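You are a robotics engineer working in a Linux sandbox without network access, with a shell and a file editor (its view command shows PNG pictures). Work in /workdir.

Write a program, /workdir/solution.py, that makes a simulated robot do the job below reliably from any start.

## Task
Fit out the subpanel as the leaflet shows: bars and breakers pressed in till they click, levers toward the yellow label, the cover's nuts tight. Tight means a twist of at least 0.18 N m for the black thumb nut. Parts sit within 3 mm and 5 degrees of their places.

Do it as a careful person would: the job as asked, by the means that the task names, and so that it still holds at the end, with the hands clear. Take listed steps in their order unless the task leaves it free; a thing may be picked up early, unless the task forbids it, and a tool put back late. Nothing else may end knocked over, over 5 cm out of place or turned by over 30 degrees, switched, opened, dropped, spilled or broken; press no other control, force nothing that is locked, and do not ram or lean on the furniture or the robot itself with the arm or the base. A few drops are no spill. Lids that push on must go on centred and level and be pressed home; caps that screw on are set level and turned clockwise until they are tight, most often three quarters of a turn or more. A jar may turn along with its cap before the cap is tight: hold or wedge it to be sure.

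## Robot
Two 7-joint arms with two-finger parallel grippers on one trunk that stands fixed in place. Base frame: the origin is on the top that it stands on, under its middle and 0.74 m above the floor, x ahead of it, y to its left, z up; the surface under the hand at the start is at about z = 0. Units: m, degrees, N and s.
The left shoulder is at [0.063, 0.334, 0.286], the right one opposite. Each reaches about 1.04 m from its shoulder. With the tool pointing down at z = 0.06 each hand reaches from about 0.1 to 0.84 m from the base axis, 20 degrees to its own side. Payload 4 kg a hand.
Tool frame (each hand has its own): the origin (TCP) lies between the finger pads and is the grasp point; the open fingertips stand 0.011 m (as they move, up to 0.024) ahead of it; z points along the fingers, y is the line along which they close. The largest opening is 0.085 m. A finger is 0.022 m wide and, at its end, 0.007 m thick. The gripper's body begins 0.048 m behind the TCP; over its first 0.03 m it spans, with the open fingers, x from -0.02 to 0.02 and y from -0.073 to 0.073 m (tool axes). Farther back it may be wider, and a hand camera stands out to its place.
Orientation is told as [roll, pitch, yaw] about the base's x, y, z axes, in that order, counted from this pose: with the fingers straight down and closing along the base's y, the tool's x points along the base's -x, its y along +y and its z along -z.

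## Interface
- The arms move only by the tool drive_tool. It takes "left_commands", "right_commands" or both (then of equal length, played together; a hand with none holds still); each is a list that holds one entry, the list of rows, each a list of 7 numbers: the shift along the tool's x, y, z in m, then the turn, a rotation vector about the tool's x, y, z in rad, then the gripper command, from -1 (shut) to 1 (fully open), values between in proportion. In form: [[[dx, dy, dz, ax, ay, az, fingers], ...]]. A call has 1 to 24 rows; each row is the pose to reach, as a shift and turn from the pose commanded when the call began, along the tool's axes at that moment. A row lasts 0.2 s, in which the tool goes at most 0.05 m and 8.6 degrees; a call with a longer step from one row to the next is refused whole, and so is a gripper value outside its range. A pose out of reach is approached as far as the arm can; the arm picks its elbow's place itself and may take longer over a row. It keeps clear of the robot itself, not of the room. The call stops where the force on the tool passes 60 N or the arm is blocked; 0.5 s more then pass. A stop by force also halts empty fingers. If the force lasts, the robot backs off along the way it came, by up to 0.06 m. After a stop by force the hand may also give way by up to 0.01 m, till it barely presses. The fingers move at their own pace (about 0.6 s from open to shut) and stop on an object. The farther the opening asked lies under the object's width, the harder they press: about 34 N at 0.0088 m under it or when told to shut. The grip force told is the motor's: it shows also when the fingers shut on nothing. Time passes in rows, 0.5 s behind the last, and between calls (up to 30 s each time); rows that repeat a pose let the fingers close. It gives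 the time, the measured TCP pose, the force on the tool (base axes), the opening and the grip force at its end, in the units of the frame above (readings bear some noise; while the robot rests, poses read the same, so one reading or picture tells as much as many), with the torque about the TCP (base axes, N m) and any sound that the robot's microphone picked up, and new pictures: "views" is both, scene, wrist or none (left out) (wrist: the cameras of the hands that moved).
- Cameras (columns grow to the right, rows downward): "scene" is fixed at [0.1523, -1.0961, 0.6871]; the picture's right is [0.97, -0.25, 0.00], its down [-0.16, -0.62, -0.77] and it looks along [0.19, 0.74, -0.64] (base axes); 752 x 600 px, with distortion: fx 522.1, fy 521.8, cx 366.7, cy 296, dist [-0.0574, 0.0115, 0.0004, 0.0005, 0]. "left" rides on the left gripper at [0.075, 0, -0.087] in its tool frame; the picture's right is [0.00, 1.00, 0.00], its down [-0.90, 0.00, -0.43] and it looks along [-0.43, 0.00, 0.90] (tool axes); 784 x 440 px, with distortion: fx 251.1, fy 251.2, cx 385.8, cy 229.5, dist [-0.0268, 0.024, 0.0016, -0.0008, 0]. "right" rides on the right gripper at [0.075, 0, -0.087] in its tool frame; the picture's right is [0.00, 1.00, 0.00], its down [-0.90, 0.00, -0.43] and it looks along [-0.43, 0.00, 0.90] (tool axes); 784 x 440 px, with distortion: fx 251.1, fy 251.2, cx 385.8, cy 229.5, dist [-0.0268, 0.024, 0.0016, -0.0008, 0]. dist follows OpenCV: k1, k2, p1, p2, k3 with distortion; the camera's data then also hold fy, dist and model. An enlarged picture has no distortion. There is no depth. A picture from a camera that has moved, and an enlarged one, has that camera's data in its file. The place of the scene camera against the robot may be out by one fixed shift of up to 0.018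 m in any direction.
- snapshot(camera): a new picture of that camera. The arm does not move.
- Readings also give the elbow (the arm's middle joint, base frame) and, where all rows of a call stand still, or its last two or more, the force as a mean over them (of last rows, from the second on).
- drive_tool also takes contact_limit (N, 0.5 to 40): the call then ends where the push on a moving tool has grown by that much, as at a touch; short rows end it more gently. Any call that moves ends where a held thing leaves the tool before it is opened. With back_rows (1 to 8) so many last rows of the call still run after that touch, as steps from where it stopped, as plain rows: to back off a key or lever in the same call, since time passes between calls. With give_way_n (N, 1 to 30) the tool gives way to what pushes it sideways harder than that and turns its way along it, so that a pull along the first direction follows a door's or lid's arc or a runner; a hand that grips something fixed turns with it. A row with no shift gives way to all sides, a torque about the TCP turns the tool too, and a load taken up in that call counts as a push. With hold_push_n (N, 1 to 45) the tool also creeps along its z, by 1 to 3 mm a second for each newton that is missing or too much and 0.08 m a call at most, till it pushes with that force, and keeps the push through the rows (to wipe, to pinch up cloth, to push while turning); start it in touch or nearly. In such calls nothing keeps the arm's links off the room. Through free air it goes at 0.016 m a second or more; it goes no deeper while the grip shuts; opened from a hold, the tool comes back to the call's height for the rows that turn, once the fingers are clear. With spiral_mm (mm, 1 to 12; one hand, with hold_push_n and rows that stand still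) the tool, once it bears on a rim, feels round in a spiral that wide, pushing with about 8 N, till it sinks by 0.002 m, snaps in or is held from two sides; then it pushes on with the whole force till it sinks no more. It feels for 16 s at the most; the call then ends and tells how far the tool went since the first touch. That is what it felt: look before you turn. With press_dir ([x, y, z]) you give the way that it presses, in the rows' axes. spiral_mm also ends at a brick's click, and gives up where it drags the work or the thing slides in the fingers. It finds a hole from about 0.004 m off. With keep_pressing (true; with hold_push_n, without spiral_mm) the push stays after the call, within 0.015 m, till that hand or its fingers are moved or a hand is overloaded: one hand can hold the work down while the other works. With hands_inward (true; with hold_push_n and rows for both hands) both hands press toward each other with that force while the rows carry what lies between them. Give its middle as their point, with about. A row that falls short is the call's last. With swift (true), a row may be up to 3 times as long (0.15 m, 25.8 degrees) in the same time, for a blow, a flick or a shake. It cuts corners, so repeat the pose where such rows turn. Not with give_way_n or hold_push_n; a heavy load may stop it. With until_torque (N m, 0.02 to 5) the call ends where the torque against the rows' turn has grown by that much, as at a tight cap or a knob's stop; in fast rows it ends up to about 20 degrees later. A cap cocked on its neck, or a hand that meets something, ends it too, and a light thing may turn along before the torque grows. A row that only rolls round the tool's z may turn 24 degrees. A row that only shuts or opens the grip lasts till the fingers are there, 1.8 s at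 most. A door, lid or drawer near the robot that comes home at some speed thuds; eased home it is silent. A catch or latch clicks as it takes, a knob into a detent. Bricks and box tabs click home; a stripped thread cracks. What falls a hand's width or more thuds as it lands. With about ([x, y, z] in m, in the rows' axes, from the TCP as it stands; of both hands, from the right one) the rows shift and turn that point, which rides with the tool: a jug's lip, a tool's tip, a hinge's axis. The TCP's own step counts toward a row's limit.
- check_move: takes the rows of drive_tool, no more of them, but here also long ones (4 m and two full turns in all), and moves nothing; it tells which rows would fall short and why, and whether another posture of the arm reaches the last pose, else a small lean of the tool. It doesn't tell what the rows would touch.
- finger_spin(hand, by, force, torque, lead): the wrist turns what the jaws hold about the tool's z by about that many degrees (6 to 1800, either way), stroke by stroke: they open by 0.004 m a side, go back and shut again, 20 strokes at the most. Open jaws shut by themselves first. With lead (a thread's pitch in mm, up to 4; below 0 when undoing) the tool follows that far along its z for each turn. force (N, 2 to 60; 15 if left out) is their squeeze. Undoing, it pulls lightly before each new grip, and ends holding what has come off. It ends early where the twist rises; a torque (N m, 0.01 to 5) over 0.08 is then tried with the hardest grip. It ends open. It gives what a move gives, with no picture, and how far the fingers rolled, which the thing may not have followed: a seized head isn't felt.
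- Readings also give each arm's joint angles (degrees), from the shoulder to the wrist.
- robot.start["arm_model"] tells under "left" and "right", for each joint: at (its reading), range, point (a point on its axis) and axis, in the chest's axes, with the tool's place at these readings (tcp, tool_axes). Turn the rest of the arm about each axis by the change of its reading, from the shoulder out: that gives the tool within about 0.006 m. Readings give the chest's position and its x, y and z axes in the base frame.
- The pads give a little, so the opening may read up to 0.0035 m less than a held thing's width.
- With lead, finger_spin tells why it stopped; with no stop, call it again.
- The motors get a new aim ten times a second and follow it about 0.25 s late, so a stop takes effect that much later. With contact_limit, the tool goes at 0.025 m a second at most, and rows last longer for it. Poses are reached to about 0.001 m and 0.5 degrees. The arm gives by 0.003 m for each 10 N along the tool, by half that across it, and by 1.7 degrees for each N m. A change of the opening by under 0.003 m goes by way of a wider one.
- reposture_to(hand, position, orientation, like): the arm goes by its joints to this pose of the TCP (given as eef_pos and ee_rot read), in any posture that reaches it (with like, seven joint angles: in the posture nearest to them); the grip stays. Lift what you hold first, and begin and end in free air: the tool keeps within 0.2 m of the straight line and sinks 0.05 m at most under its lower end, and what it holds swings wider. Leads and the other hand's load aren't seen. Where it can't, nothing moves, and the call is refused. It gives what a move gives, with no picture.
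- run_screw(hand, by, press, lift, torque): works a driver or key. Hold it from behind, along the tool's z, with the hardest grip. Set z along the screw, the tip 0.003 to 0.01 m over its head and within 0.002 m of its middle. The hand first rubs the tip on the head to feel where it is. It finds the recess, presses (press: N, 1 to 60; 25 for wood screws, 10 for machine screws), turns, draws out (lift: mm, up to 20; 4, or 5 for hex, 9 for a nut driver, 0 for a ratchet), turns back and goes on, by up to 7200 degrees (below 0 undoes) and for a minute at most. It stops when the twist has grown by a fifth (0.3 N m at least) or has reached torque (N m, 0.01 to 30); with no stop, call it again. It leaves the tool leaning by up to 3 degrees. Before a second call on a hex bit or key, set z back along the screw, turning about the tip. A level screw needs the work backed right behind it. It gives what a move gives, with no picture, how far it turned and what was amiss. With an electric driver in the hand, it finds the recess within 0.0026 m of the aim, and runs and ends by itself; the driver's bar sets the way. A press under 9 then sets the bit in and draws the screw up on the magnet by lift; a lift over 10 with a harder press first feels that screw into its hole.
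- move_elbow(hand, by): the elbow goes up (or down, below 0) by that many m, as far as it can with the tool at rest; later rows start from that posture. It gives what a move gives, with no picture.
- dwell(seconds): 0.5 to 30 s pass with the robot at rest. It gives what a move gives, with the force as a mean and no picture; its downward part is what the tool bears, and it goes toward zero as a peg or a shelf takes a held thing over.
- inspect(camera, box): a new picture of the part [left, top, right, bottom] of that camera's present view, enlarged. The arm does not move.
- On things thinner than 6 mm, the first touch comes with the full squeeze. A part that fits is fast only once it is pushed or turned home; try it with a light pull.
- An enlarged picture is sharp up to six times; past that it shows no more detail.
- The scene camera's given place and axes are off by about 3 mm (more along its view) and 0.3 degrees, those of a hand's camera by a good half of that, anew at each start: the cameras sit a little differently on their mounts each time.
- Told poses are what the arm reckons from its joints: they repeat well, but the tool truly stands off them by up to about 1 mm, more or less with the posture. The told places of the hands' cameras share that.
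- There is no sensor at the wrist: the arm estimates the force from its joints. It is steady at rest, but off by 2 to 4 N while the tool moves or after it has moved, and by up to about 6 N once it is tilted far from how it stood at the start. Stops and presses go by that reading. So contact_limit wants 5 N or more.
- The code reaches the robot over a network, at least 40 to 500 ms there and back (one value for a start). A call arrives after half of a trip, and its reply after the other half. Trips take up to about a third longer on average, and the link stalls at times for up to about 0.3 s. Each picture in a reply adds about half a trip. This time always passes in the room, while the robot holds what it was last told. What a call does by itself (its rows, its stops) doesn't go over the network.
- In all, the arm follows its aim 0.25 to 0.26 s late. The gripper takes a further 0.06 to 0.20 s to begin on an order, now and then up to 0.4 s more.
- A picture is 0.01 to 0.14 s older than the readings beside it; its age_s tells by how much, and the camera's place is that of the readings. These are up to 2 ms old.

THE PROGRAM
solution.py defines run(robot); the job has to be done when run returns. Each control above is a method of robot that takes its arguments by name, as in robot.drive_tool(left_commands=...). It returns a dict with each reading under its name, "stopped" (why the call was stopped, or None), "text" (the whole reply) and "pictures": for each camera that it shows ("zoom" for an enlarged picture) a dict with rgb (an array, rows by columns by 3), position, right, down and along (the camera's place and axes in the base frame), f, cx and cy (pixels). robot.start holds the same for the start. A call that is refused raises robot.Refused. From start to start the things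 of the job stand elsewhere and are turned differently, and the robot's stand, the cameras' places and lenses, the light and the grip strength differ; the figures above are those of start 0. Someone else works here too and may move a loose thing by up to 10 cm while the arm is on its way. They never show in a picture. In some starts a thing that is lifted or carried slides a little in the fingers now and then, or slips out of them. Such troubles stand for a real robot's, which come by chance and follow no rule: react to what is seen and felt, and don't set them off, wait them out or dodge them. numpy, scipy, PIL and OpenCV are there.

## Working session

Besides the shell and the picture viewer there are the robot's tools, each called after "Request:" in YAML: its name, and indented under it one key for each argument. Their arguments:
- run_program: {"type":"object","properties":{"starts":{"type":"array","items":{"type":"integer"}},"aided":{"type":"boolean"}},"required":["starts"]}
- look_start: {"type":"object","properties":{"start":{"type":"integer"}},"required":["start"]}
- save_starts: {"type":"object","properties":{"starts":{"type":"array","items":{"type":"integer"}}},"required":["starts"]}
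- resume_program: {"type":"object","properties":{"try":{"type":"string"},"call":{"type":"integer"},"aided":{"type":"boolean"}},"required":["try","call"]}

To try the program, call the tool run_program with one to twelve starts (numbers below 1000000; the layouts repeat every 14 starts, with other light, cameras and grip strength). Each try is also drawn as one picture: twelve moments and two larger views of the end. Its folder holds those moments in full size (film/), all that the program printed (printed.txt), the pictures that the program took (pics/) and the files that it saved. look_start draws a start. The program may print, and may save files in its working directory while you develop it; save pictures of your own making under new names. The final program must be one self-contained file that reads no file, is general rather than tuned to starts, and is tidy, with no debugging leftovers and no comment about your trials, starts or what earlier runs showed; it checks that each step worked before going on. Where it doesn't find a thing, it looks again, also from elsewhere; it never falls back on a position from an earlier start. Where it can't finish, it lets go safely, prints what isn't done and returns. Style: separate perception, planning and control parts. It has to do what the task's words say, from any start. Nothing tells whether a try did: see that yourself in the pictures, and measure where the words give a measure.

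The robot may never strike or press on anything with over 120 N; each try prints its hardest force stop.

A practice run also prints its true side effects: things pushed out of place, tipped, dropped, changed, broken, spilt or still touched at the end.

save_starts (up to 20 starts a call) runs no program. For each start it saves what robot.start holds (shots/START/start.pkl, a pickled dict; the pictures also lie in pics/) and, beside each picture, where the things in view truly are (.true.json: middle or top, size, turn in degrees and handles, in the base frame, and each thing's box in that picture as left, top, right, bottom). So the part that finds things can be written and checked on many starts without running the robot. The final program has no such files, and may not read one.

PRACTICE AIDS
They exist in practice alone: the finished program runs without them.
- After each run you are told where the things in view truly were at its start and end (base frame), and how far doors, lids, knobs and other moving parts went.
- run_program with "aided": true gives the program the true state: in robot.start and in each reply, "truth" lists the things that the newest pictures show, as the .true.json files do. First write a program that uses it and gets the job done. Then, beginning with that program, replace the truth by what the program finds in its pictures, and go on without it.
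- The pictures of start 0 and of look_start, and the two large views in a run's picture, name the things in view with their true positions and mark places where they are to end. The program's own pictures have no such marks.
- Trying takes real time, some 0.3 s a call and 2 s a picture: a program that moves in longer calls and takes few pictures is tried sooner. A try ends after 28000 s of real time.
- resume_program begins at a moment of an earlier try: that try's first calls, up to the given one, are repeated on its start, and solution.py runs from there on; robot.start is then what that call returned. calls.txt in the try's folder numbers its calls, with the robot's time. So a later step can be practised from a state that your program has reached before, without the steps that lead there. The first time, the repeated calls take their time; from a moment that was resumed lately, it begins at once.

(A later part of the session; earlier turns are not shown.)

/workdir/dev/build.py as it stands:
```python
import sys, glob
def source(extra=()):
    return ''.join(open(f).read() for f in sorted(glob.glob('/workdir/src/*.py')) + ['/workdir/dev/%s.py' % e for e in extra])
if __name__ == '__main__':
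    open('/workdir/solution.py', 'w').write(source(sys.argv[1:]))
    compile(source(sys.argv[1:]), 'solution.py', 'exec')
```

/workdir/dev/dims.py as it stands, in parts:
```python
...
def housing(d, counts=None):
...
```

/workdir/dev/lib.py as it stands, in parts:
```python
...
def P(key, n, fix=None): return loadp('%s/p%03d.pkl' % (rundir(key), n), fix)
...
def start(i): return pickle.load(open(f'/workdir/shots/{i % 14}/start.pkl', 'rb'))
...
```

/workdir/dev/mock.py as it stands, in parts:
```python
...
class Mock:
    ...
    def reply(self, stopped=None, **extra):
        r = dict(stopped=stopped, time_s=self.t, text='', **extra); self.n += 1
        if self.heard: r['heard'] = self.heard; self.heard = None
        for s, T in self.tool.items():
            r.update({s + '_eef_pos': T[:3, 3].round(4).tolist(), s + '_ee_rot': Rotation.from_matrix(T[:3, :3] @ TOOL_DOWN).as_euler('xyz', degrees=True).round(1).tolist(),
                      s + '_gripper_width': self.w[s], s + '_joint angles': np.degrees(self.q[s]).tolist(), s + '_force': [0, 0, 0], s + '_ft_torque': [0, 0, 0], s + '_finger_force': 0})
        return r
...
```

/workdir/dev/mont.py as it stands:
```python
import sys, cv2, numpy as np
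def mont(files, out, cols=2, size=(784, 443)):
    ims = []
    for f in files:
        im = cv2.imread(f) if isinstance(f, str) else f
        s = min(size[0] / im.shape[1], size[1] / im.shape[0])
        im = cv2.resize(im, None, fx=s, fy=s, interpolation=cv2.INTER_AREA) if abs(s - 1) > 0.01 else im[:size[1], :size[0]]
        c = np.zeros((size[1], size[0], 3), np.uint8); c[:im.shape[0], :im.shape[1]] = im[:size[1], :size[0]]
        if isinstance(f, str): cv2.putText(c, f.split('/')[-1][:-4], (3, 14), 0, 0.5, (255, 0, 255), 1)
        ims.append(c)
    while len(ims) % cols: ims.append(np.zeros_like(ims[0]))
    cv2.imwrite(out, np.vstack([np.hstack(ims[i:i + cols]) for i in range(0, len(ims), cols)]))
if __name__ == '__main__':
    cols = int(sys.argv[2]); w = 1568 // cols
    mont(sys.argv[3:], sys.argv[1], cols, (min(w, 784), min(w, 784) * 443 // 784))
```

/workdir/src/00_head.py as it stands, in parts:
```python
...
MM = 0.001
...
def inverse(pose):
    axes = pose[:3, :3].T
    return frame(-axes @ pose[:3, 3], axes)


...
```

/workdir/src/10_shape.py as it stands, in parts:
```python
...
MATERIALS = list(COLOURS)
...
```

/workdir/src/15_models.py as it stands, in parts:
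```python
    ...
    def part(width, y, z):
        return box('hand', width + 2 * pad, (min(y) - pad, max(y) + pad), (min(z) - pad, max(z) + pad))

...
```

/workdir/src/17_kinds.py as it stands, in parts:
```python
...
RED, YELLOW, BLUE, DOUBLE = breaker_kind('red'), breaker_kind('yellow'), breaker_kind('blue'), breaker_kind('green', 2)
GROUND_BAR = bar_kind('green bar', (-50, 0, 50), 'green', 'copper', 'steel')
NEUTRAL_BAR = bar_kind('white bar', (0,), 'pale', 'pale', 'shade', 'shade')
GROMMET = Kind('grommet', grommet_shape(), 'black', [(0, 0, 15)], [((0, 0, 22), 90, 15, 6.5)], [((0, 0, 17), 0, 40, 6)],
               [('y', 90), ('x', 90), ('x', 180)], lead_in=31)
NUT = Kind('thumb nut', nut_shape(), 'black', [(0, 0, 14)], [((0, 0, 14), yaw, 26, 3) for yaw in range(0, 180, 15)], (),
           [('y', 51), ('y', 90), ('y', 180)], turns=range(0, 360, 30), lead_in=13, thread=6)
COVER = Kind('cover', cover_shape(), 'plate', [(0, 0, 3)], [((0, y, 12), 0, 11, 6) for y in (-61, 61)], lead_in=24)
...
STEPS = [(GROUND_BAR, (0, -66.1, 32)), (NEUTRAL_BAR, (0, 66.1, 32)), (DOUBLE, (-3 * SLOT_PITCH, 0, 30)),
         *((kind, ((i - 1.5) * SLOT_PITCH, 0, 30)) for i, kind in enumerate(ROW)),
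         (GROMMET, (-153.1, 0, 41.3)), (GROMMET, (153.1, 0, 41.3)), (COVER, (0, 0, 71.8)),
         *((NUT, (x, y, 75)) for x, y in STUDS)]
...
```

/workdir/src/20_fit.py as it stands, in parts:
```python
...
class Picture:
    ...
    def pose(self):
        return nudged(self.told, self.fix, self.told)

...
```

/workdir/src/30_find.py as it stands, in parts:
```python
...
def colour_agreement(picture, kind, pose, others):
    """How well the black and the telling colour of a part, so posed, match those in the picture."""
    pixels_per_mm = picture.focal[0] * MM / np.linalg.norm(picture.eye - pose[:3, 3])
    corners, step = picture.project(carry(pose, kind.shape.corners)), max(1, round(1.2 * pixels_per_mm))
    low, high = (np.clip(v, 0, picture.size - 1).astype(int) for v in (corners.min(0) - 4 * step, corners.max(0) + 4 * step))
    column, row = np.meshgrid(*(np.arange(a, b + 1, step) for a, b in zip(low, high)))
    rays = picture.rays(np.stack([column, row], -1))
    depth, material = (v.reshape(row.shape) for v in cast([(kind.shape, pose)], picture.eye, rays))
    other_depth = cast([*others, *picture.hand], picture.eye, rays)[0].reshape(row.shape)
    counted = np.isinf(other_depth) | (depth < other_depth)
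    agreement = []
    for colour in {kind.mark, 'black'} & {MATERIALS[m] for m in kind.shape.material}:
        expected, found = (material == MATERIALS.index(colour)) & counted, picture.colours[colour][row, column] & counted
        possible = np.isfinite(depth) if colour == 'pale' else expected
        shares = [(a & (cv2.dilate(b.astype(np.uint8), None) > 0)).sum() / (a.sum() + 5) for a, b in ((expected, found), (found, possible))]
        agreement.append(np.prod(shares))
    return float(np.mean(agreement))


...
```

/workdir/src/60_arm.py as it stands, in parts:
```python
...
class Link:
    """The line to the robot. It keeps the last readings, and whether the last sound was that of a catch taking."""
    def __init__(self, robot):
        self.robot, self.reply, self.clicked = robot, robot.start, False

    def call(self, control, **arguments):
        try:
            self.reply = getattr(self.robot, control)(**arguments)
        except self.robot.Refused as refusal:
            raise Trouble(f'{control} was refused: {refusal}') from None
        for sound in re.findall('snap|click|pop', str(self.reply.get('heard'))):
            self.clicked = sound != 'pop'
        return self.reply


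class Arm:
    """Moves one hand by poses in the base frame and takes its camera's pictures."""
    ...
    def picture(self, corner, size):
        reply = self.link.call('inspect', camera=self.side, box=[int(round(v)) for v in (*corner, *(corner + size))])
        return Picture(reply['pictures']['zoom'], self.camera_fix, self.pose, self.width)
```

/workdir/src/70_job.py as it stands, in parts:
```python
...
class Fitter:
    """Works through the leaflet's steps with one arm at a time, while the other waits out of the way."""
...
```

```bash
cd /workdir && cat dev/mock.py dev/lib.py dev/crops.py dev/xp.py
```

```text
import sys; sys.path.insert(0, '/workdir/dev')
from lib import *
LEAF = {0:(0.672,-0.202,-86),1:(0.681,0.111,-90),2:(0.674,0.192,-86),3:(0.59,0.168,-89),4:(0.639,-0.199,-92),5:(0.628,0.198,-88),6:(0.689,0.152,-91),7:(0.659,0.124,-82),8:(0.682,0.103,-92),9:(0.681,0.172,-92),10:(0.666,-0.181,-92),11:(0.673,0.124,-86),12:(0.675,0.117,-90),13:(0.649,0.04,-88)}
SPAN = {0:(-0.87,0.38),10:(-0.87,0.38),4:(-0.81,0.44),3:(-0.41,0.84),5:(-0.41,0.84),13:(-0.56,0.68)}
class Refused(Exception): pass
class Mock:
    Refused = Refused
    def __init__(self, i, seed=0, trouble=0.0):
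        self.rng = np.random.default_rng(seed); self.trouble = trouble
        self.start = start(i); self.t = 0; self.n = 0; self.pics = 0; self.heard = None; self.issues = []
        self.housing, self.parts = true_things(i)
        if i == 5: self.parts.append(Thing(GROMMET.shape, standing(0.093, 0.249, 0, 30), GROMMET))
        if i == 10 and sum(p.kind is NUT for p in self.parts) < 2: self.parts.append(Thing(NUT.shape, standing(0.155, 0.088, 0, 0), NUT))
        x, y, yaw = LEAF[i]; p = leaflet_pose(0, 0, yaw); m = carry(p, LEAFLET.middle)
        self.leaflet = Thing(LEAFLET, leaflet_pose(x - m[0], y - m[1], yaw)); self.span = SPAN.get(i, (-0.46, 0.78))
        self.label = Thing(Shape([box('yellow', 100, (-97.4, -97.1), (33, 61))]), self.housing.pose)
        cover = [p for p in self.parts if p.kind is COVER][0]
        self.tray = Thing(Shape([box('board', 330, 250, (-4, -0.2))]), cover.pose.copy())
        self.chain = {s: Chain(self.start, s) for s in ('left', 'right')}
        self.q = {s: np.radians(self.start[s + '_joint angles']) for s in self.chain}
        self.tool = {s: self.chain[s].forward(self.q[s])[0] for s in self.chain}
        self.w = {s: FULL_OPENING for s in self.chain}; self.held = {s: None for s in self.chain}
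        self.err = {s: self.rng.normal(size=6) * spreads(1.2, 1.2, 1.8, .15, .15, .15) for s in self.chain}
        self.seated = []; self.done = {}
    def note(self, s):
        if s not in self.issues: self.issues.append(s); print('   !! t=%.0f' % self.t, s)
    def reply(self, stopped=None, **extra):
        r = dict(stopped=stopped, time_s=self.t, text='', **extra); self.n += 1
        if self.heard: r['heard'] = self.heard; self.heard = None
        for s, T in self.tool.items():
            r.update({s + '_eef_pos': T[:3, 3].round(4).tolist(), s + '_ee_rot': Rotation.from_matrix(T[:3, :3] @ TOOL_DOWN).as_euler('xyz', degrees=True).round(1).tolist(),
                      s + '_gripper_width': self.w[s], s + '_joint angles': np.degrees(self.q[s]).tolist(), s + '_force': [0, 0, 0], s + '_ft_torque': [0, 0, 0], s + '_finger_force': 0})
        return r
    def things(self): return [self.housing, self.leaflet, self.tray, *self.parts]
    def seat_of(self, part):
        for k, o in STEPS:
            d = inverse(self.housing.pose @ frame(np.array(o) * MM)) @ part.pose
            if k is part.kind and np.linalg.norm(d[:2, 3]) < 1.2 * MM and tilt_of(d) < 3 and min(yaw_gap(yaw_of(d), t) for t in k.turns) < (16 if k is NUT else 1.5): return d
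    def touch(self, s):
        pts = hand_points(self.tool[s], self.w[s]); h = self.held[s]
        def hit(pts, skip, depth):
            if pts[:, 2].min() < -depth: return 'table'
            for t in self.things():
                if t in skip or np.linalg.norm(t.middle - self.tool[s][:3, 3]) > t.shape.radius + 0.25: continue
                loc = carry(inverse(t.pose), pts); loc = loc[(np.abs(loc - t.shape.middle) < t.shape.size / 2).all(1)]
                if len(loc) and t.shape.gap(loc).min() < -depth: return t.kind.name if t.kind else 'housing' if t is self.housing else 'leaflet/tray'
        r = hit(pts, [h[0]] if h else [], 0.8 * MM)
        if r: return 'hand on ' + r
        if h:
            d = self.seat_of(h[0])
            if d is not None:
                if d[2, 3] < h[0].kind.thread + 1 * MM and h[0].kind.clicks and h[0] not in self.seated: self.heard = 'snap'; self.seated.append(h[0])
                return 'seat' if d[2, 3] < h[0].kind.thread else None
            r = hit(carry(h[0].pose, h[0].shape.points), [h[0]], 0.3 * MM)
            return r and 'part on ' + r
    def put(self, s, T):
        self.tool[s] = T
        if self.held[s]: self.held[s][0].pose = T @ self.held[s][1]
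    def drop(self, s):
        part = self.held[s][0]; self.held[s] = None
        if self.seat_of(part) is not None and self.seat_of(part)[2, 3] < 8 * MM: self.done[part] = self.t; return
        low = part.level
        if low > 0.008 or min(abs(tilt_of(part.pose) - tilt_of(r)) for r in part.kind.rests) > 8:
            self.note('dropped %s from %.3f' % (part.kind.name, low))
            for k in range(500):
                part.pose = standing(*(part.middle[:2] * (k == 0) + (k > 0) * self.tool[s][:2, 3] + self.rng.normal(size=2) * (0.02 + k * 0.0005)), 0, self.rng.uniform(0, 360)) @ part.kind.rests[self.rng.integers(len(part.kind.rests))]
                pts = carry(part.pose, part.shape.points)
                if 0.18 < part.middle[0] < 0.5 and all(t is part or t.shape.gap(carry(inverse(t.pose), pts)).min() > 0.01 for t in self.things()): break
            print('      lies at', fmt(part.pose))
    def fingers(self, s, w):
        if self.held[s]:
            if w > self.w[s] + 1 * MM: self.drop(s)
            else: return
        if w < self.w[s]:
            T = self.tool[s]
            for p in self.parts:
                g = np.stack(np.meshgrid(np.arange(-11, 11.1, 2), np.arange(-43, 43, 0.25), np.arange(-12, 0.1, 2), indexing='ij'), -1).reshape(-1, 3) * MM
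                if np.linalg.norm(p.middle - T[:3, 3]) > 0.1: continue
                g = g[np.abs(g[:, 1]) < self.w[s] / 2] + [0, 0, fingertip(min(self.w[s], 0.05)) - 0.7 * MM]
                y = g[p.shape.gap(carry(inverse(p.pose) @ T, g)) < 0, 1]
                if len(y) and y.max() - y.min() > w:
                    hold = shift(y=-(y.max() + y.min()) / 2) @ inverse(T) @ p.pose
                    self.held[s] = (p, hold); self.w[s] = y.max() - y.min(); self.put(s, T); return
        self.w[s] = w
    def drive_tool(self, views, left_commands=None, right_commands=None, contact_limit=None):
        s = 'left' if left_commands else 'right'; rows = (left_commands or right_commands)[0]; assert 1 <= len(rows) <= 24
        T0 = self.tool[s]; self.t += 0.8
        self.fingers(s, (rows[0][6] + 1) / 2 * FULL_OPENING)
        for r in rows:
            T = T0 @ frame(r[:3], rotation(r[3:6])); A = self.tool[s]
            if distance(A, T) > 0.05 or angle_between(A, T) > 8.6: raise Refused('step too long')
            self.t += max(0.2, distance(A, T) / 0.025 if contact_limit else 0)
            for u in np.linspace(0, 1, 2 + int(distance(A, T) / (0.0005 if contact_limit and distance(A, T) < 0.002 else 0.003)))[1:]:
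                B = self.tool[s]; self.put(s, blend(A, T, u)); c = self.touch(s) if self.tool[s][2, 3] <= B[2, 3] + 1e-5 and distance(A, T) > 1e-5 else None
                if c:
                    if c not in ('seat', 'part on table') or not contact_limit: self.note('%s (limit %s)' % (c, contact_limit))
                    self.put(s, B); return self.reply('force')
            q = self.chain[s].solve(T, self.q[s])
            if q is None: self.note('no ik in drive')
            else: self.q[s] = q
        return self.reply()
    def reposture_to(self, hand, position, orientation, like):
        a, b = self.q[hand], np.radians(like); self.t += travel([a, b]); slip = self.held[hand] and self.rng.random() < self.trouble and self.held[hand][0].kind is not COVER
        if self.held[hand] and self.rng.random() < self.trouble:
            p, h = self.held[hand]; tw = self.rng.normal(size=6) * spreads(2, 0, 2, 0, 3, 0); self.held[hand] = p, frame(tw[:3], rotation(tw[3:])) @ h; self.note('slid %s' % fmt(frame(tw[:3], rotation(tw[3:]))))
        for u in np.linspace(0, 1, 8):
            self.q[hand] = a + u * (b - a); self.put(hand, self.chain[hand].forward(self.q[hand])[0])
            c = self.touch(hand)
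            if c: self.note('reposture: ' + c)
            if slip and u > 0.1: self.drop(hand); self.w[hand] = 0; return self.reply('it left the tool')
        if not self.held[hand] and self.tool[hand][2, 3] < 0.2 and self.rng.random() < self.trouble:
            p = min(self.parts, key=lambda p: np.linalg.norm(p.middle - self.tool[hand][:3, 3]))
            old = p.pose
            for k in range(30 if p not in self.done and p.kind is not COVER else 0):
                p.pose = shift(*self.rng.uniform(-0.07, 0.07, 2)) @ old @ turn('z', self.rng.uniform(-40, 40) * (tilt_of(old) < 5)); pts = carry(p.pose, p.shape.points)
                if p.middle[0] > 0.14 and all(t is p or t.shape.gap(carry(inverse(t.pose), pts)).min() > 0.012 for t in self.things()): self.note('moved %s to %s' % (p.kind.name, fmt(p.pose))); break
                p.pose = old
        return self.reply()
    def finger_spin(self, hand, by, force, torque, lead):
        nut = min(self.parts, key=lambda p: np.linalg.norm(p.middle - self.tool[hand][:3, 3])); d = self.seat_of(nut)
        turns = min(by / 360, d[2, 3] / MM); self.t += 28 * turns + 5
        off = np.linalg.norm((nut.pose - self.tool[hand])[:2, 3])
        if off > 0.001: self.note('spin off centre %.1f' % (off / MM))
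        nut.pose = shift(z=-turns * MM) @ nut.pose; self.tool[hand] = shift(z=-turns * MM) @ self.tool[hand]
        return self.reply('the twist at the wrist rose to the torque asked for' if turns < by / 360 else None, **{'fingers rolled': turns * 360})
    def inspect(self, camera, box):
        self.pics += 1; self.t += 0.15
        z = 784 / (box[2] - box[0]); f = 251.1 * z; c = (np.array([385.8, 229.5]) - box[:2]) * z
        told = self.tool[camera] @ CAMERA_ON_TOOL; cam = nudged(told, self.err[camera], told)
        u, v = np.meshgrid(np.arange(784), np.arange(440)); rays = unit(np.stack([(u - c[0]) / f, (v - c[1]) / f, 1 + 0 * u], -1).reshape(-1, 3)) @ cam[:3, :3].T
        bodies = [(t.shape, t.pose) for t in self.things() + [self.label]] + [(gripper_shape(round(self.w[camera] / MM), camera=False), self.tool[camera])]
        eye = cam[:3, 3]
        def mat(r): return np.concatenate([cast(bodies, eye, r[k:k + 20000])[1] for k in range(0, len(r), 20000)])
        R = rays.reshape(440, 784, 3); m = mat(R[1::3, 1::3].reshape(-1, 3)).reshape(147, 261).astype(np.uint8)
        edge = cv2.morphologyEx(m, cv2.MORPH_GRADIENT, np.ones((3, 3), np.uint8)) > 0
        up = lambda a: np.pad(a.repeat(3, 0).repeat(3, 1), ((0, 0), (0, 1)), 'edge')[:440]
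        m, edge = up(m), up(edge); m[edge] = mat(R[edge])
        im = PALETTE[m.ravel()]; g = eye + rays * (eye[2] / np.maximum(-rays[:, 2], 1e-3))[:, None]
        im[(m.ravel() == TABLE) & ((g[:, 1] < self.span[0]) | (g[:, 1] > self.span[1]) | (g[:, 0] > 0.75))] = (90, 70, 55)
        im = cv2.GaussianBlur(im.reshape(440, 784, 3), (0, 0), 0.8) + self.rng.normal(size=(440, 784, 1)) * 2
        self.last = np.clip(im, 0, 255).astype(np.uint8)
        return self.reply(pictures={'zoom': dict(rgb=self.last, position=told[:3, 3], right=told[:3, 0], down=told[:3, 1], along=told[:3, 2], f=f, cx=c[0], cy=c[1])})
if __name__ == '__main__':
    _tr = Planner.transfer
    def tr(self, kind, seat):
        t0 = time.time(); t = _tr(self, kind, seat)
        print('  %4.0f' % m.t, kind.name, t and (t.arm.side, 'seat' if t.place is None else 'relay ' + fmt(t.place), 'hold %.0f cost %.0f' % (t.hold.cost, t.cost)), '%.1fs' % (time.time() - t0), flush=True)
        return t
    Planner.transfer = tr
    for a in sys.argv[2:]:
        t0 = time.time(); print('layout', a, flush=True); m = Mock(int(a) % 14, int(a), float(sys.argv[1])); run(m)
        print('== layout', a, 'done', len(m.done), 'sim %.0f calls %d pics %d real %.0f' % (m.t, m.n, m.pics, time.time() - t0), m.issues, flush=True)
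import sys, pickle, glob, json, time
sys.path.insert(0, '/workdir/dev')
from build import source
from mont import mont
exec(compile(source(), 'solution', 'exec'))
def loadp(f, fix=None):
    d = pickle.load(open(f, 'rb'))
    d['rgb'] = cv2.imdecode(d['jpg'], 1)[..., ::-1].copy()
    p = Picture(d, d['fix'] if fix is None else fix, d['tool'], d['width'])
    p.tool = d['tool']; p.side = d['side']; p.width = d['width']; p.name = f
    return p
def rundir(key): return sorted(glob.glob('/workdir/runs/*%s' % key))[-1] if not key[0].isdigit() else sorted(glob.glob('/workdir/runs/%s*' % key))[-1]
def P(key, n, fix=None): return loadp('%s/p%03d.pkl' % (rundir(key), n), fix)
def draw(pic, bodies=(), gamma=1.0, hand=False):
    im = (255 * (pic.rgb[..., ::-1] / 255.) ** gamma).astype(np.uint8).copy()
    for i, (shape, pose) in enumerate(bodies):
        o = Outline(pic, shape, pose, [b for j, b in enumerate(bodies) if j != i])
        for p in o.pixels: cv2.circle(im, tuple(np.round(p * 8).astype(int)), 8, (0, 255, 0), -1, cv2.LINE_AA, 3)
    if hand:
        u, v = np.meshgrid(np.arange(0, 784, 2), np.arange(0, im.shape[0], 2))
        m = np.isfinite(cast(pic.hand, pic.eye, pic.rays(np.stack([u, v], -1).reshape(-1, 2)))[0]).reshape(u.shape).astype(np.uint8)
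        for c in cv2.findContours(m, cv2.RETR_LIST, cv2.CHAIN_APPROX_NONE)[0]: cv2.polylines(im, [c * 2], True, (255, 0, 255))
    cv2.putText(im, pic.name.split('/')[-1][:-4], (3, 14), 0, 0.5, (255, 0, 255), 1)
    return im
def fmt(P):
    return '[%.1f %.1f %.1f | %s]' % (*(P[:3, 3] * 1000), ' '.join('%.2f' % v for v in Rotation.from_matrix(P[:3, :3]).as_euler('xyz', degrees=True)))
def truth(i):
    seen = {}
    for c in ['scene', 'left', 'right']:
        for t in json.load(open(f'/workdir/shots/{i % 14}/pics/000_{c}.true.json'))['things']:
            if 'size' in t: seen[(t['name'], tuple(t['centre']))] = t
    return list(seen.values())
def start(i): return pickle.load(open(f'/workdir/shots/{i % 14}/start.pkl', 'rb'))
def down(x, y, z, yaw): return standing(x, y, z, yaw) @ frame(axes=TOOL_DOWN)
def survey_pics(i, n=6): return [P(('014' if i < 7 else '015') + '_start%d' % (28 + i), k) for k in range(1, n + 1)]
NAMES = {'green double breaker': DOUBLE, 'red breaker': RED, 'yellow breaker': YELLOW, 'blue breaker': BLUE, 'white neutral bar': NEUTRAL_BAR,
         'green ground bar': GROUND_BAR, 'cable grommet': GROMMET, 'black thumb nut': NUT, 'subpanel cover': COVER}
EXTRA = {10: [('black thumb nut', (0.155, 0.088, 0.011), 174)]}
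def true_things(i):
    parts, housing = [], None
    for t in truth(i):
        x, y, z = t['centre']
        if t['name'] == 'subpanel housing': housing = Thing(HOUSING, standing(x, y, 0, t['yaw']))
        if t['name'] in NAMES:
            k = NAMES[t['name']]
            pose = standing(x, y, 0.004 if z - t['size'][2] / 2 > 0.0025 else 0, t['yaw'])
            if t.get('tilt', 0) > 30: pose = standing(x, y, 0.004 if t['tilt'] < 60 else 0, t['yaw']) @ k.rests[1 if t['tilt'] < 60 else 2]
            th = Thing(k.shape, pose, k); th.tilt = t.get('tilt', 0)
            if not any(distance(th.pose, o.pose) < 0.002 and o.kind is k for o in parts): parts.append(th)
    return housing, parts
from lib import *
def crop(p, point, bodies=(), half=70, scale=3):
    c = p.project(point); x0, y0 = int(c[0] - half), int(c[1] - half * 0.7)
    M = np.array([[scale, 0, -x0 * scale + (scale - 1) / 2], [0, scale, -y0 * scale + (scale - 1) / 2]], float)
    im = cv2.warpAffine(p.rgb[..., ::-1], M, (int(2 * half * scale), int(1.4 * half * scale)), flags=cv2.INTER_CUBIC)
    for shape, pose in bodies:
        for q in Outline(p, shape, pose).pixels: cv2.circle(im, tuple(np.round(M @ [*q, 1]).astype(int)), 1, (255, 0, 255), -1)
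    return im
def sheet(ims, cols):
    while len(ims) % cols: ims.append(0 * ims[0])
    cv2.imwrite('/tmp/a.png', np.vstack([np.hstack(ims[i:i + cols]) for i in range(0, len(ims), cols)]))

FLAT = spreads(5, 5, 0.3, 0.1, 0.1, 5)
def jump(arm, T):
    q = arm.chain.solve(T)
    if q is None: print('NO IK', fmt(T)); return arm.move(T)
    d = np.degrees(q - arm.joints)
    if abs(d[6]) > np.abs(d[:6]).max() + 30:
        q0 = arm.joints.copy(); n = math.ceil(abs(d[6]) / 22)
        s = np.sign(arm.chain.forward(q0)[2][6] @ arm.pose[:3, 2])
        arm.follow([arm.aim @ turn('z', s * d[6] * (i + 1) / n) for i in range(n)])
    t0 = arm.reply['time_s']
    arm.call('reposture_to', hand=arm.side, position=T[:3, 3].tolist(), orientation=Rotation.from_matrix(T[:3, :3] @ TOOL_DOWN).as_euler('xyz', degrees=True).tolist(), like=np.degrees(q).tolist())
    arm.aim = T
    if arm.stopped or np.abs(arm.joints - q).max() > 0.3: print('  jump', np.degrees(q).round(), np.degrees(arm.joints).round(), arm.stopped)
def corners(shape, pose):
    lo, hi = shape.low.min(0), shape.high.max(0)
    return carry(pose, np.array(list(itertools.product(*zip(lo, hi)))))
def calibrate(arm, H, views):
    pics = []
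    for x, y, yaw in views:
        jump(arm, down(x, y, 0.24, yaw)); arm.move(arm.aim, rest=1)
        pics.append(arm.look(corners(HOUSING, H)))
    f = vote(pics[:1], HOUSING, H, twists(x=(6, 1), y=(6, 1), rz=(2, 0.5)))
    f = refine(pics, HOUSING, f.pose, spreads(5, 5, 0.01, 0.01, 0.01, 3), reaches=(4, 3, 2, 1, 0.7, 0.6), camera_spread=spreads(2, 2, 3, 0.3, 0.3, 0.3))
    print('calib', arm.side, fmt(f.pose), round(f.score, 2), (arm.camera_fix[:3] / MM).round(2), np.degrees(arm.camera_fix[3:]).round(2))
    return f.pose
def brief(arm, ref=None):
    r = arm.reply; s = arm.side
    extra = {k: v for k, v in r.items() if not k.startswith(('left', 'right', 'chest', 'text', 'pictures', 'time_s', 'truth', 'stops so far', 'stopped in')) and v is not None}
    extra.update({k: v for k, v in r.items() if k.startswith(s) and not any(w in k for w in ('eef_pos', 'ee_rot', 'force', 'torque', 'width', 'joint', 'elbow'))})
    p = arm.pose if ref is None else inverse(ref) @ arm.pose
    return '%s F%s T%s w%.1f g%.0f %s' % (fmt(p), r.get(s + '_mean force', r[s + '_force']), r[s + '_ft_torque'], arm.width / MM, r[s + '_finger_force'], extra)
def pick(arm, shape, pose, yaw, width, floor, at=(0, 0), slack=0.012):
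    def grasp(pose): return pose @ standing(at[0], at[1], floor + fingertip(width), yaw) @ frame(axes=TOOL_DOWN)
    arm.opening = min(FULL_OPENING, width + slack)
    jump(arm, shift(z=0.11) @ grasp(pose)); arm.move(arm.aim, rest=2)
    pic = arm.look(corners(shape, pose), 0.012)
    f = vote([pic], shape, pose, twists(x=(6, 1), y=(6, 1), rz=(4, 1)))
    f = refine([pic], shape, f.pose, FLAT)
    print('seen', pic.number, fmt(f.pose), round(f.score, 2))
    G = grasp(f.pose)
    arm.move(shift(z=0.02) @ G); arm.move(G, contact_limit=8, rest=1)
    print(' down', brief(arm, G))
    arm.set_fingers(0.0)
    print(' shut', brief(arm, G))
    hold = inverse(arm.pose) @ f.pose
    arm.move(shift(z=0.13) @ G)
    print(' up', brief(arm, shift(z=0.13) @ G))
    return hold
def inhand(arm, shape, hold, others=(), pts=None):
    P = arm.pose @ hold
    pic = arm.look(corners(shape, P) if pts is None else carry(P, pts), 0.006)
    f = refine([pic], shape, P, spreads(2, 2, 1, 1, 1, 1), others)
    print('in hand', pic.number, fmt(inverse(P) @ f.pose), round(f.score, 2), f.count, (f.spread[:3] / MM).round(2), np.degrees(f.spread[3:]).round(2))
    return inverse(arm.pose) @ f.pose
def over(arm, shape, hold, seat, H, h):
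    jump(arm, shift(z=0.10) @ seat @ inverse(hold))
    arm.settle(shift(z=h) @ seat @ inverse(hold))
    hold = inhand(arm, shape, hold)
    pic = arm.picture([130, 20, 654, 314])
    f = refine([pic], HOUSING, H, spreads(2, 2, 1, 0.1, 0.1, 1), [(shape, arm.pose @ hold)])
    print('housing', pic.number, fmt(inverse(H) @ f.pose), round(f.score, 2), f.count)
    return hold, f.pose @ inverse(H) @ seat
def probe(arm, T, zs, limit=45):
    for z in zs:
        arm.follow([shift(z=z * MM) @ T] * 3)
        print('  z', z, brief(arm, T))
        if arm.stopped or abs(arm.reading('force')[2]) > limit: break
def resumed(robot, n):
    s0 = pickle.load(open('/workdir/shots/%d/start.pkl' % n, 'rb'))
    cur = dict(robot.start); robot.start = {**s0, **{k: v for k, v in cur.items() if k != 'pictures'}}
def press(arm, T, limit, deep=0.012):
    arm.move(shift(z=-deep) @ T, step=0.0016, contact_limit=limit)
    print(' press', limit, brief(arm, T)[:150], arm.reply.get('heard'))
```

```bash
cd /workdir && python3 - <<'E'
import re
s=open('src/30_find.py').read()
s=s.replace("for colour in {kind.mark, 'black'} & {MATERIALS[m] for m in kind.shape.material}:","for colour in {kind.mark, 'black'} & {MATERIALS[m] for m in kind.shape.material} & set(picture.colours):")
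open('src/30_find.py','w').write(s)
E
cat > dev/rec.py <<'E'


import pickle, time
_n = [0]
_calls = [0]
_link = [None]
def fmt(P):
    return '[%.1f %.1f %.1f | %s]' % (*(P[:3, 3] * 1000), ' '.join('%.1f' % v for v in Rotation.from_matrix(P[:3, :3]).as_euler('xyz', degrees=True)))
def log(*a):
    print('%4.0f c%d' % (_link[0].reply['time_s'] if _link[0] else 0, _calls[0]), *a, flush=True)
_pic0 = Arm.picture
def _picture(self, corner, size):
    p = _pic0(self, corner, size)
    _n[0] += 1
    p.number = _n[0]
    with open('p%03d.pkl' % _n[0], 'wb') as f:
        pickle.dump(dict(jpg=cv2.imencode('.webp', p.rgb[..., ::-1], [cv2.IMWRITE_WEBP_QUALITY, 96])[1], position=p.told[:3, 3], right=p.told[:3, 0], down=p.told[:3, 1], along=p.told[:3, 2], f=p.focal[0], cx=p.centre[0], cy=p.centre[1], fix=p.fix.copy(), tool=p.tool, width=self.width, side=self.side, time=self.link.reply['time_s'], state=_state()), f)
    return p
Arm.picture = _picture
_fitter = [None]
KINDS = dict(RED=RED, YELLOW=YELLOW, BLUE=BLUE, DOUBLE=DOUBLE, GROUND_BAR=GROUND_BAR, NEUTRAL_BAR=NEUTRAL_BAR, GROMMET=GROMMET, NUT=NUT, COVER=COVER)
def _kn(k): return [n for n, v in KINDS.items() if v is k][0]
def _state():
    f = _fitter[0]; t = f.table
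    return dict(housing=t.housing and t.housing.pose.copy(), leaflet=t.leaflet.pose.copy(), parts=[(_kn(p.kind), p.pose.copy()) for p in t.parts], done=len(STEPS) - len(f.steps),
                held=f.held and (_kn(f.held.kind), f.held.pose.copy()), hold=f.hold and tuple(f.hold), span=t.span, label=f.label_known,
                fix=[(a.camera_fix.copy(), a.calibrated) for a in f.arms], arm=f.arm.side)
_init0 = Fitter.__init__
def _init(self, robot):
    _init0(self, robot); _fitter[0] = self; _link[0] = self.link
Fitter.__init__ = _init
_call0 = Link.call
def _call(self, control, **a):
    try:
        r = _call0(self, control, **a)
    finally:
        _calls[0] += 1
    if r.get('stopped') or r.get('heard'):
        s = a.get('hand') or ('left' if 'left_commands' in a else 'right')
        log('    ', control, a.get('contact_limit', ''), 'stopped:', str(r.get('stopped'))[:70], '| heard:', r.get('heard'), '| F', r.get(s + '_force'), 'z %.1f' % (r[s + '_eef_pos'][2] / MM), 'w %.1f' % (r[s + '_gripper_width'] / MM), r.get('fingers rolled', ''))
    return r
Link.call = _call
def _wrap(owner, name, say):
    f0 = globals()[name] if owner is None else getattr(owner, name)
    def f(*a, **k):
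        t0 = time.process_time()
        r = f0(*a, **k)
        s = say(r, *a, **k)
        if s: log(s, '(%.1fs)' % (time.process_time() - t0) if time.process_time() - t0 > 1 else '')
        return r
    if owner is None: globals()[name] = f
    else: setattr(owner, name, f)
_wrap(None, 'find_housing', lambda r, *a: 'housing %s %.2f' % (fmt(r.pose), r.score))
_wrap(None, 'find_leaflet', lambda r, *a: 'leaflet %s %.2f' % (fmt(r.pose), r.score))
_wrap(None, 'find_parts', lambda r, pics, *a: 'find p%d ' % pics[-1].number + ''.join('\n        %s %s %.2f' % (t.kind.name, fmt(t.pose), t.score) for t in r))
_wrap(None, 'calibrate', lambda r, pics, *a: 'calib p%d %s %.2f fix %s %s' % (pics[-1].number, fmt(r.pose), r.score, (pics[0].fix[:3] / MM).round(1), np.degrees(pics[0].fix[3:]).round(2)))
_wrap(None, 'label_evidence', lambda r, *a: 'label %.2f' % r)
_wrap(None, 'refit_housing', lambda r, p, h, *a: '   housing p%d %s %.2f' % (p.number, fmt(inverse(h.pose) @ r.pose), r.score))
_wrap(None, 'refit_resting', lambda r, ps, part, *a: '   resting p%d %s d %s %.2f' % (ps[-1].number, fmt(r.pose), fmt(inverse(part.pose) @ r.pose), r.score))
_wrap(None, 'refit_held', lambda r, p, shape, hold, *a: '   held p%d %s %.2f' % (p.number, fmt(r.pose @ inverse(hold)), r.score))
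_wrap(Planner, 'transfer', lambda t, self, kind, seat: '== %s %s' % (kind.name, t and (t.arm.side, fmt(t.part.pose), 'seat' if t.place is None else 'relay ' + fmt(t.place), 'hold %.0f cost %.0f' % (t.hold.cost, t.cost))))
_wrap(Fitter, 'press', lambda r, self, seat: '   press %s at %s' % (r, fmt(inverse(self.table.housing.pose @ seat) @ self.arm.pose @ self.hold.pose)))
_wrap(Fitter, 'pick', lambda r, self, part, hold: '   picked w %.1f (%.1f) off %s' % (self.arm.width / MM, hold.width / MM, fmt(self.hold.pose @ inverse(hold.pose))))
_wrap(Fitter, 'seen_in_seat', lambda r, self, *a: '   in seat p%d %s' % (_n[0], r is not None and fmt(r)))
_adv0 = Fitter.advance
def _advance(self, *a):
    with open('state%04d.pkl' % _calls[0], 'wb') as f: pickle.dump(dict(_state(), room=self.table.room, n=_n[0], start={k: v for k, v in self.link.robot.start.items() if k != 'pictures'}), f)
    return _adv0(self, *a)
Fitter.advance = _advance
E
python3 dev/build.py rec && (OMP_NUM_THREADS=1 nohup python3 dev/mock.py 0 3 0 1 2 4 5 6 7 8 9 10 11 12 13 > /tmp/mock0.txt 2>&1 &)
```

```text
(no output)
```

Request:
run_program:
  starts: [3]

```text
start 3: the program crashed; ended at 15 s after 6 calls; force stops 0; side effects: none; picture: runs/016_start3/film.png
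truly, at the start (base frame, m): subpanel housing middle [0.346, 0.22, 0.044], turned -91.0 degrees; cable grommet middle [0.043, 0.603, 0.015], turned -112.0 degrees; cable grommet middle [0.126, 0.213, 0.015], turned 173.0 degrees; subpanel cover middle [0.287, -0.211, 0.015], turned 2.0 degrees; green double breaker middle [0.33, 0.478, 0.037], turned -90.0 degrees; red breaker middle [0.239, 0.47, 0.037], turned 37.0 degrees; yellow breaker middle [0.425, 0.514, 0.037], turned -90.0 degrees; blue breaker middle [0.096, 0.521, 0.033], turned 68.0 degrees; red breaker middle [0.4, 0.749, 0.033], turned 8.0 degrees; blue breaker middle [0.333, 0.555, 0.037], turned 176.0 degrees; yellow breaker middle [0.328, 0.735, 0.033], turned 75.0 degrees; white neutral bar middle [0.189, -0.015, 0.012], turned 160.0 degrees; green ground bar middle [0.206, 0.703, 0.012], turned 143.0 degrees; black thumb nut middle [0.189, 0.609, 0.015], turned 88.0 degrees; black thumb nut middle [0.153, 0.413, 0.011], turned 159.0 degrees; subpanel leaflet middle [0.59, 0.168, 0.133], turned -89.0 degrees
truly, at the end (base frame, m): subpanel housing middle [0.346, 0.22, 0.044], turned -91.0 degrees; cable grommet middle [0.043, 0.603, 0.015], turned -112.0 degrees; cable grommet middle [0.126, 0.213, 0.015], turned 173.0 degrees; subpanel cover middle [0.287, -0.211, 0.015], turned 2.0 degrees; green double breaker middle [0.33, 0.478, 0.037], turned -90.0 degrees; red breaker middle [0.239, 0.47, 0.037], turned 37.0 degrees; yellow breaker middle [0.425, 0.514, 0.037], turned -90.0 degrees; blue breaker middle [0.096, 0.521, 0.033], turned 68.0 degrees; red breaker middle [0.4, 0.749, 0.033], turned 8.0 degrees; blue breaker middle [0.333, 0.555, 0.037], turned 176.0 degrees; yellow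 breaker middle [0.328, 0.735, 0.033], turned 75.0 degrees; white neutral bar middle [0.189, -0.015, 0.012], turned 160.0 degrees; green ground bar middle [0.206, 0.703, 0.012], turned 143.0 degrees; black thumb nut middle [0.189, 0.609, 0.015], turned 88.0 degrees; black thumb nut middle [0.153, 0.413, 0.011], turned 159.0 degrees; cream breaker tray middle [0.325, 0.54, 0.007], turned -90.0 degrees
Traceback (most recent call last):
  File "solution.py", line 1763, in run
    fitter.survey()
    ~~~~~~~~~~~~~^^
  File "solution.py", line 1446, in survey
    pictures.append(self.arm.look_around(0.65))
                    ~~~~~~~~~~~~~~~~~~~~^^^^^^
  File "solution.py", line 1370, in look_around
    return self.picture(np.array([self.picture_size[0] * (1 - share) / 2, 0]), self.picture_size * share)
           ~~~~~~~~~~~~^^^^^^^^^^^^^^^^^^^^^^^^^^^^^^^^^^^^^^^^^^^^^^^^^^^^^^^^^^^^^^^^^^^^^^^^^^^^^^^^^^
  File "solution.py", line 1782, in _picture
    p = _pic0(self, corner, size)
  File "solution.py", line 1374, in picture
    return Picture(reply['pictures']['zoom'], self.camera_fix, self.pose, self.width)
                                                               ^^^^^^^^^
  File "solution.py", line 1286, in pose
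    return frame(self.reading('eef_pos'), Rotation.from_euler('xyz', self.reading('ee_rot'), degrees=True).as_matrix() @ TOOL_DOWN)
                 ~~~~~~~~~~~~^^^^^^^^^^^
  File "solution.py", line 1282, in reading
    return np.array(self.link.reply[f'{self.side}_{name}'], float)
                    ~~~~~~~~~~~~~~~^^^^^^^^^^^^^^^^^^^^^^^
KeyError: 'left_eef_pos'
```

```bash
cd /workdir && python3 - <<'E'
s=open('src/60_arm.py').read()
s=s.replace("""        self.robot, self.reply, self.clicked = robot, robot.start, False
""","""        self.robot, self.readings, self.clicked = robot, dict(robot.start), False
""")
s=s.replace("""            self.reply = getattr(self.robot, control)(**arguments)
""","""            reply = getattr(self.robot, control)(**arguments)
""")
s=s.replace("""str(self.reply.get('heard'))):
            self.clicked = sound != 'pop'
        return self.reply
""","""str(reply.get('heard'))):
            self.clicked = sound != 'pop'
        self.readings.update(reply)
        return reply
""")
s=s.replace("link.reply","link.readings")
open('src/60_arm.py','w').write(s)
for f in ['src/70_job.py','dev/rec.py']:
    s=open(f).read()
    s=s.replace("link.reply","link.readings").replace("_link[0].reply","_link[0].readings")
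    open(f,'w').write(s)
E
python3 dev/build.py rec; cat /tmp/mock0.txt
```

```text
layout 3
    41 green bar ('left', 'seat', 'hold 0 cost 19') 0.1s
    66 green bar ('left', 'seat', 'hold 0 cost 12') 0.0s
   111 white bar ('left', 'seat', 'hold 0 cost 8') 0.2s
   149 green breaker ('left', 'seat', 'hold 0 cost 6') 0.2s
   185 red breaker ('left', 'seat', 'hold 0 cost 12') 0.2s
   224 yellow breaker ('left', 'seat', 'hold 0 cost 10') 0.2s
   260 blue breaker ('left', 'seat', 'hold 0 cost 16') 0.2s
   303 red breaker ('left', 'relay [284.0 456.0 0.0 | 0.00 0.00 30.00]', 'hold 4 cost 1') 1.5s
   340 red breaker ('left', 'seat', 'hold 0 cost 12') 0.0s
   378 blue breaker ('left', 'relay [158.0 123.0 0.0 | 0.00 0.00 0.00]', 'hold 4 cost 7') 1.5s
   424 blue breaker ('right', 'seat', 'hold 0 cost 28') 0.0s
   452 blue breaker ('right', 'seat', 'hold 0 cost 11') 0.0s
   490 yellow breaker ('left', 'seat', 'hold 0 cost 24') 0.0s
   537 grommet ('left', 'seat', 'hold 0 cost 12') 0.1s
   584 grommet ('right', 'relay [158.0 114.0 0.0 | 0.00 0.00 180.00]', 'hold 4 cost 4') 1.3s
   631 grommet ('right', 'seat', 'hold 0 cost 9') 0.0s
   672 cover ('right', 'seat', 'hold 0 cost 8') 0.3s
   710 thumb nut ('left', 'seat', 'hold 0 cost 21') 0.5s
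   937 thumb nut ('right', 'relay [338.0 -12.0 0.0 | 0.00 0.00 30.00]', 'hold 3 cost 7') 2.4s
   987 thumb nut ('right', 'seat', 'hold 0 cost 5') 0.8s
The subpanel is fitted out.
== layout 3 done 14 sim 1216 calls 456 pics 94 real 54 []
layout 0
    44 green bar ('right', 'seat', 'hold 0 cost 22') 0.1s
    70 green bar ('right', 'seat', 'hold 0 cost 9') 0.0s
green bar: the fingers did not close on it as they should
    95 green bar ('right', 'seat', 'hold 0 cost 13') 0.0s
green bar: the fingers did not close on it as they should
   125 green bar ('right', 'seat', 'hold 0 cost 30') 0.0s
green bar: the fingers did not close on it as they should
   146 green bar ('right', 'seat', 'hold 0 cost 37') 0.0s
green bar: the fingers did not close on it as they should
   175 green bar ('right', 'seat', 'hold 0 cost 55') 0.1s
green bar: the fingers did not close on it as they should
   196 green bar ('right', 'seat', 'hold 0 cost 63') 0.0s
green bar: the fingers did not close on it as they should
   226 green bar ('right', 'seat', 'hold 0 cost 80') 0.0s
green bar: the fingers did not close on it as they should
   247 green bar ('right', 'seat', 'hold 0 cost 87') 0.0s
green bar: the fingers did not close on it as they should
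   276 green bar ('right', 'seat', 'hold 0 cost 105') 0.0s
green bar: the fingers did not close on it as they should
Stopped, as the green bar could not be fitted. Not done: green bar, white bar, green breaker, red breaker, yellow breaker, blue breaker, red breaker, blue breaker, yellow breaker, grommet, grommet, cover, thumb nut, thumb nut.
== layout 0 done 0 sim 303 calls 160 pics 35 real 24 []
layout 1
    44 green bar ('left', 'seat', 'hold 0 cost 19') 0.0s
    70 green bar ('left', 'seat', 'hold 0 cost 13') 0.0s
   115 white bar ('left', 'seat', 'hold 0 cost 9') 0.1s
   154 green breaker ('left', 'seat', 'hold 0 cost 10') 0.1s
   195 red breaker ('left', 'seat', 'hold 0 cost 15') 0.1s
   239 yellow breaker ('left', 'seat', 'hold 0 cost 15') 0.0s
   281 blue breaker ('left', 'seat', 'hold 0 cost 16') 0.1s
   324 red breaker ('left', 'seat', 'hold 0 cost 19') 0.0s
   372 blue breaker ('right', 'seat', 'hold 0 cost 32') 0.0s
```

Request:
run_program:
  starts: [3]

```text
start 3: the program ran to its end; ended at 1149 s after 507 calls; force stops 0; side effects: none; picture: runs/017_start3/film.png
truly, at the start (base frame, m): subpanel housing middle [0.346, 0.22, 0.044], turned -91.0 degrees; cable grommet middle [0.043, 0.603, 0.015], turned -112.0 degrees; cable grommet middle [0.126, 0.213, 0.015], turned 173.0 degrees; subpanel cover middle [0.287, -0.211, 0.015], turned 2.0 degrees; green double breaker middle [0.33, 0.478, 0.037], turned -90.0 degrees; red breaker middle [0.239, 0.47, 0.037], turned 37.0 degrees; yellow breaker middle [0.425, 0.514, 0.037], turned -90.0 degrees; blue breaker middle [0.096, 0.521, 0.033], turned 68.0 degrees; red breaker middle [0.4, 0.749, 0.033], turned 8.0 degrees; blue breaker middle [0.333, 0.555, 0.037],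 turned 176.0 degrees; yellow breaker middle [0.328, 0.735, 0.033], turned 75.0 degrees; white neutral bar middle [0.189, -0.015, 0.012], turned 160.0 degrees; green ground bar middle [0.206, 0.703, 0.012], turned 143.0 degrees; black thumb nut middle [0.189, 0.609, 0.015], turned 88.0 degrees; black thumb nut middle [0.153, 0.413, 0.011], turned 159.0 degrees; subpanel leaflet middle [0.59, 0.168, 0.133], turned -89.0 degrees
truly, at the end (base frame, m): subpanel housing middle [0.346, 0.22, 0.044], turned -91.0 degrees; cable grommet middle [0.347, 0.373, 0.056], turned 89.0 degrees; cable grommet middle [0.344, 0.067, 0.056], turned 89.0 degrees; subpanel cover middle [0.346, 0.222, 0.083], turned 89.0 degrees; green double breaker middle [0.346, 0.297, 0.063], turned -91.0 degrees; red breaker middle [0.345, 0.182, 0.063], turned -91.0 degrees; yellow breaker middle [0.346, 0.233, 0.063], turned -91.0 degrees; blue breaker middle [0.345, 0.157, 0.063], turned -91.0 degrees; red breaker middle [0.346, 0.259, 0.063], turned -91.0 degrees; blue breaker middle [0.345, 0.208, 0.063], turned -91.0 degrees; yellow breaker middle [0.344, 0.132, 0.063], turned -91.0 degrees; green ground bar middle [0.28, 0.221, 0.044], turned 90.0 degrees; black thumb nut middle [0.273, 0.355, 0.085], turned -57.0 degrees; black thumb nut middle [0.153, 0.413, 0.011], turned 159.0 degrees; cream breaker tray middle [0.329, 0.54, 0.007], turned -91.0 degrees
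as much | heard: None | F [-0.7, -0.9, 1.4] z 118.5 w 26.7 
 869 c473      drive_tool 16 stopped: stopped in row 8 (left hand): the force on the tool changed by as much | heard: None | F [-2.6, -3.3, 2.1] z 113.7 w 26.7 
 869 c473    press True at [1.2 -0.2 3.5 | 0.4 -0.0 0.2] 
1093 c494      finger_spin  stopped: the twist at the wrist rose to the torque asked for | heard: None | F [-2.1, -0.9, 0.6] z 110.9 w 40.8 15.0
1095 c496    housing p87 [0.3 1.2 -0.0 | -0.0 -0.0 0.3] 0.58 
1095 c496    in seat p87 [0.0 0.0 -3.8 | 0.0 0.0 -0.0] 
1095 c496 == thumb nut ('right', '[153.9 413.0 1.2 | -0.0 0.0 -5.3]', 'relay [194.0 162.0 0.0 | 0.0 0.0 30.0]', 'hold 3 cost 6') (1.9s)
1120 c503    resting p88 [152.8 413.3 -0.9 | 0.0 0.0 -10.7] d [-1.1 0.1 -2.1 | 0.0 0.0 -5.3] 0.86 
thumb nut: it lies otherwise than it seemed
1120 c503 == thumb nut ('right', '[152.8 413.3 -0.9 | 0.0 0.0 -10.7]', 'relay [194.0 234.0 0.0 | 0.0 0.0 60.0]', 'hold 3 cost 10') (1.9s)
thumb nut: the right arm has no free way
1120 c503 == thumb nut ('right', '[152.8 413.3 -0.9 | 0.0 0.0 -10.7]', 'relay [194.0 234.0 0.0 | 0.0 0.0 60.0]', 'hold 3 cost 10') (1.9s)
thumb nut: the right arm has no free way
1120 c503 == thumb nut ('right', '[152.8 413.3 -0.9 | 0.0 0.0 -10.7]', 'relay [194.0 234.0 0.0 | 0.0 0.0 60.0]', 'hold 3 cost 10') (1.8s)
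thumb nut: the right arm has no free way
1120 c503 == thumb nut ('right', '[152.8 413.3 -0.9 | 0.0 0.0 -10.7]', 'relay [194.0 234.0 0.0 | 0.0 0.0 60.0]', 'hold 3 cost 10') (1.8s)
thumb nut: the right arm has no free way
1120 c503 == thumb nut ('right', '[152.8 413.3 -0.9 | 0.0 0.0 -10.7]', 'relay [194.0 234.0 0.0 | 0.0 0.0 60.0]', 'hold 3 cost 10') (1.8s)
thumb nut: the right arm has no free way
1120 c503 == thumb nut ('right', '[152.8 413.3 -0.9 | 0.0 0.0 -10.7]', 'relay [194.0 234.0 0.0 | 0.0 0.0 60.0]', 'hold 3 cost 10') (1.9s)
thumb nut: the right arm has no free way
1120 c503 == thumb nut ('right', '[152.8 413.3 -0.9 | 0.0 0.0 -10.7]', 'relay [194.0 234.0 0.0 | 0.0 0.0 60.0]', 'hold 3 cost 10') (1.9s)
thumb nut: the right arm has no free way
1120 c503 == thumb nut ('right', '[152.8 413.3 -0.9 | 0.0 0.0 -10.7]', 'relay [194.0 234.0 0.0 | 0.0 0.0 60.0]', 'hold 3 cost 10') (1.9s)
thumb nut: the right arm has no free way
1120 c503 == thumb nut ('right', '[152.8 413.3 -0.9 | 0.0 0.0 -10.7]', 'relay [194.0 234.0 0.0 | 0.0 0.0 60.0]', 'hold 3 cost 10') (1.9s)
thumb nut: the right arm has no free way
Stopped, as the thumb nut could not be fitted. Not done: thumb nut.
```

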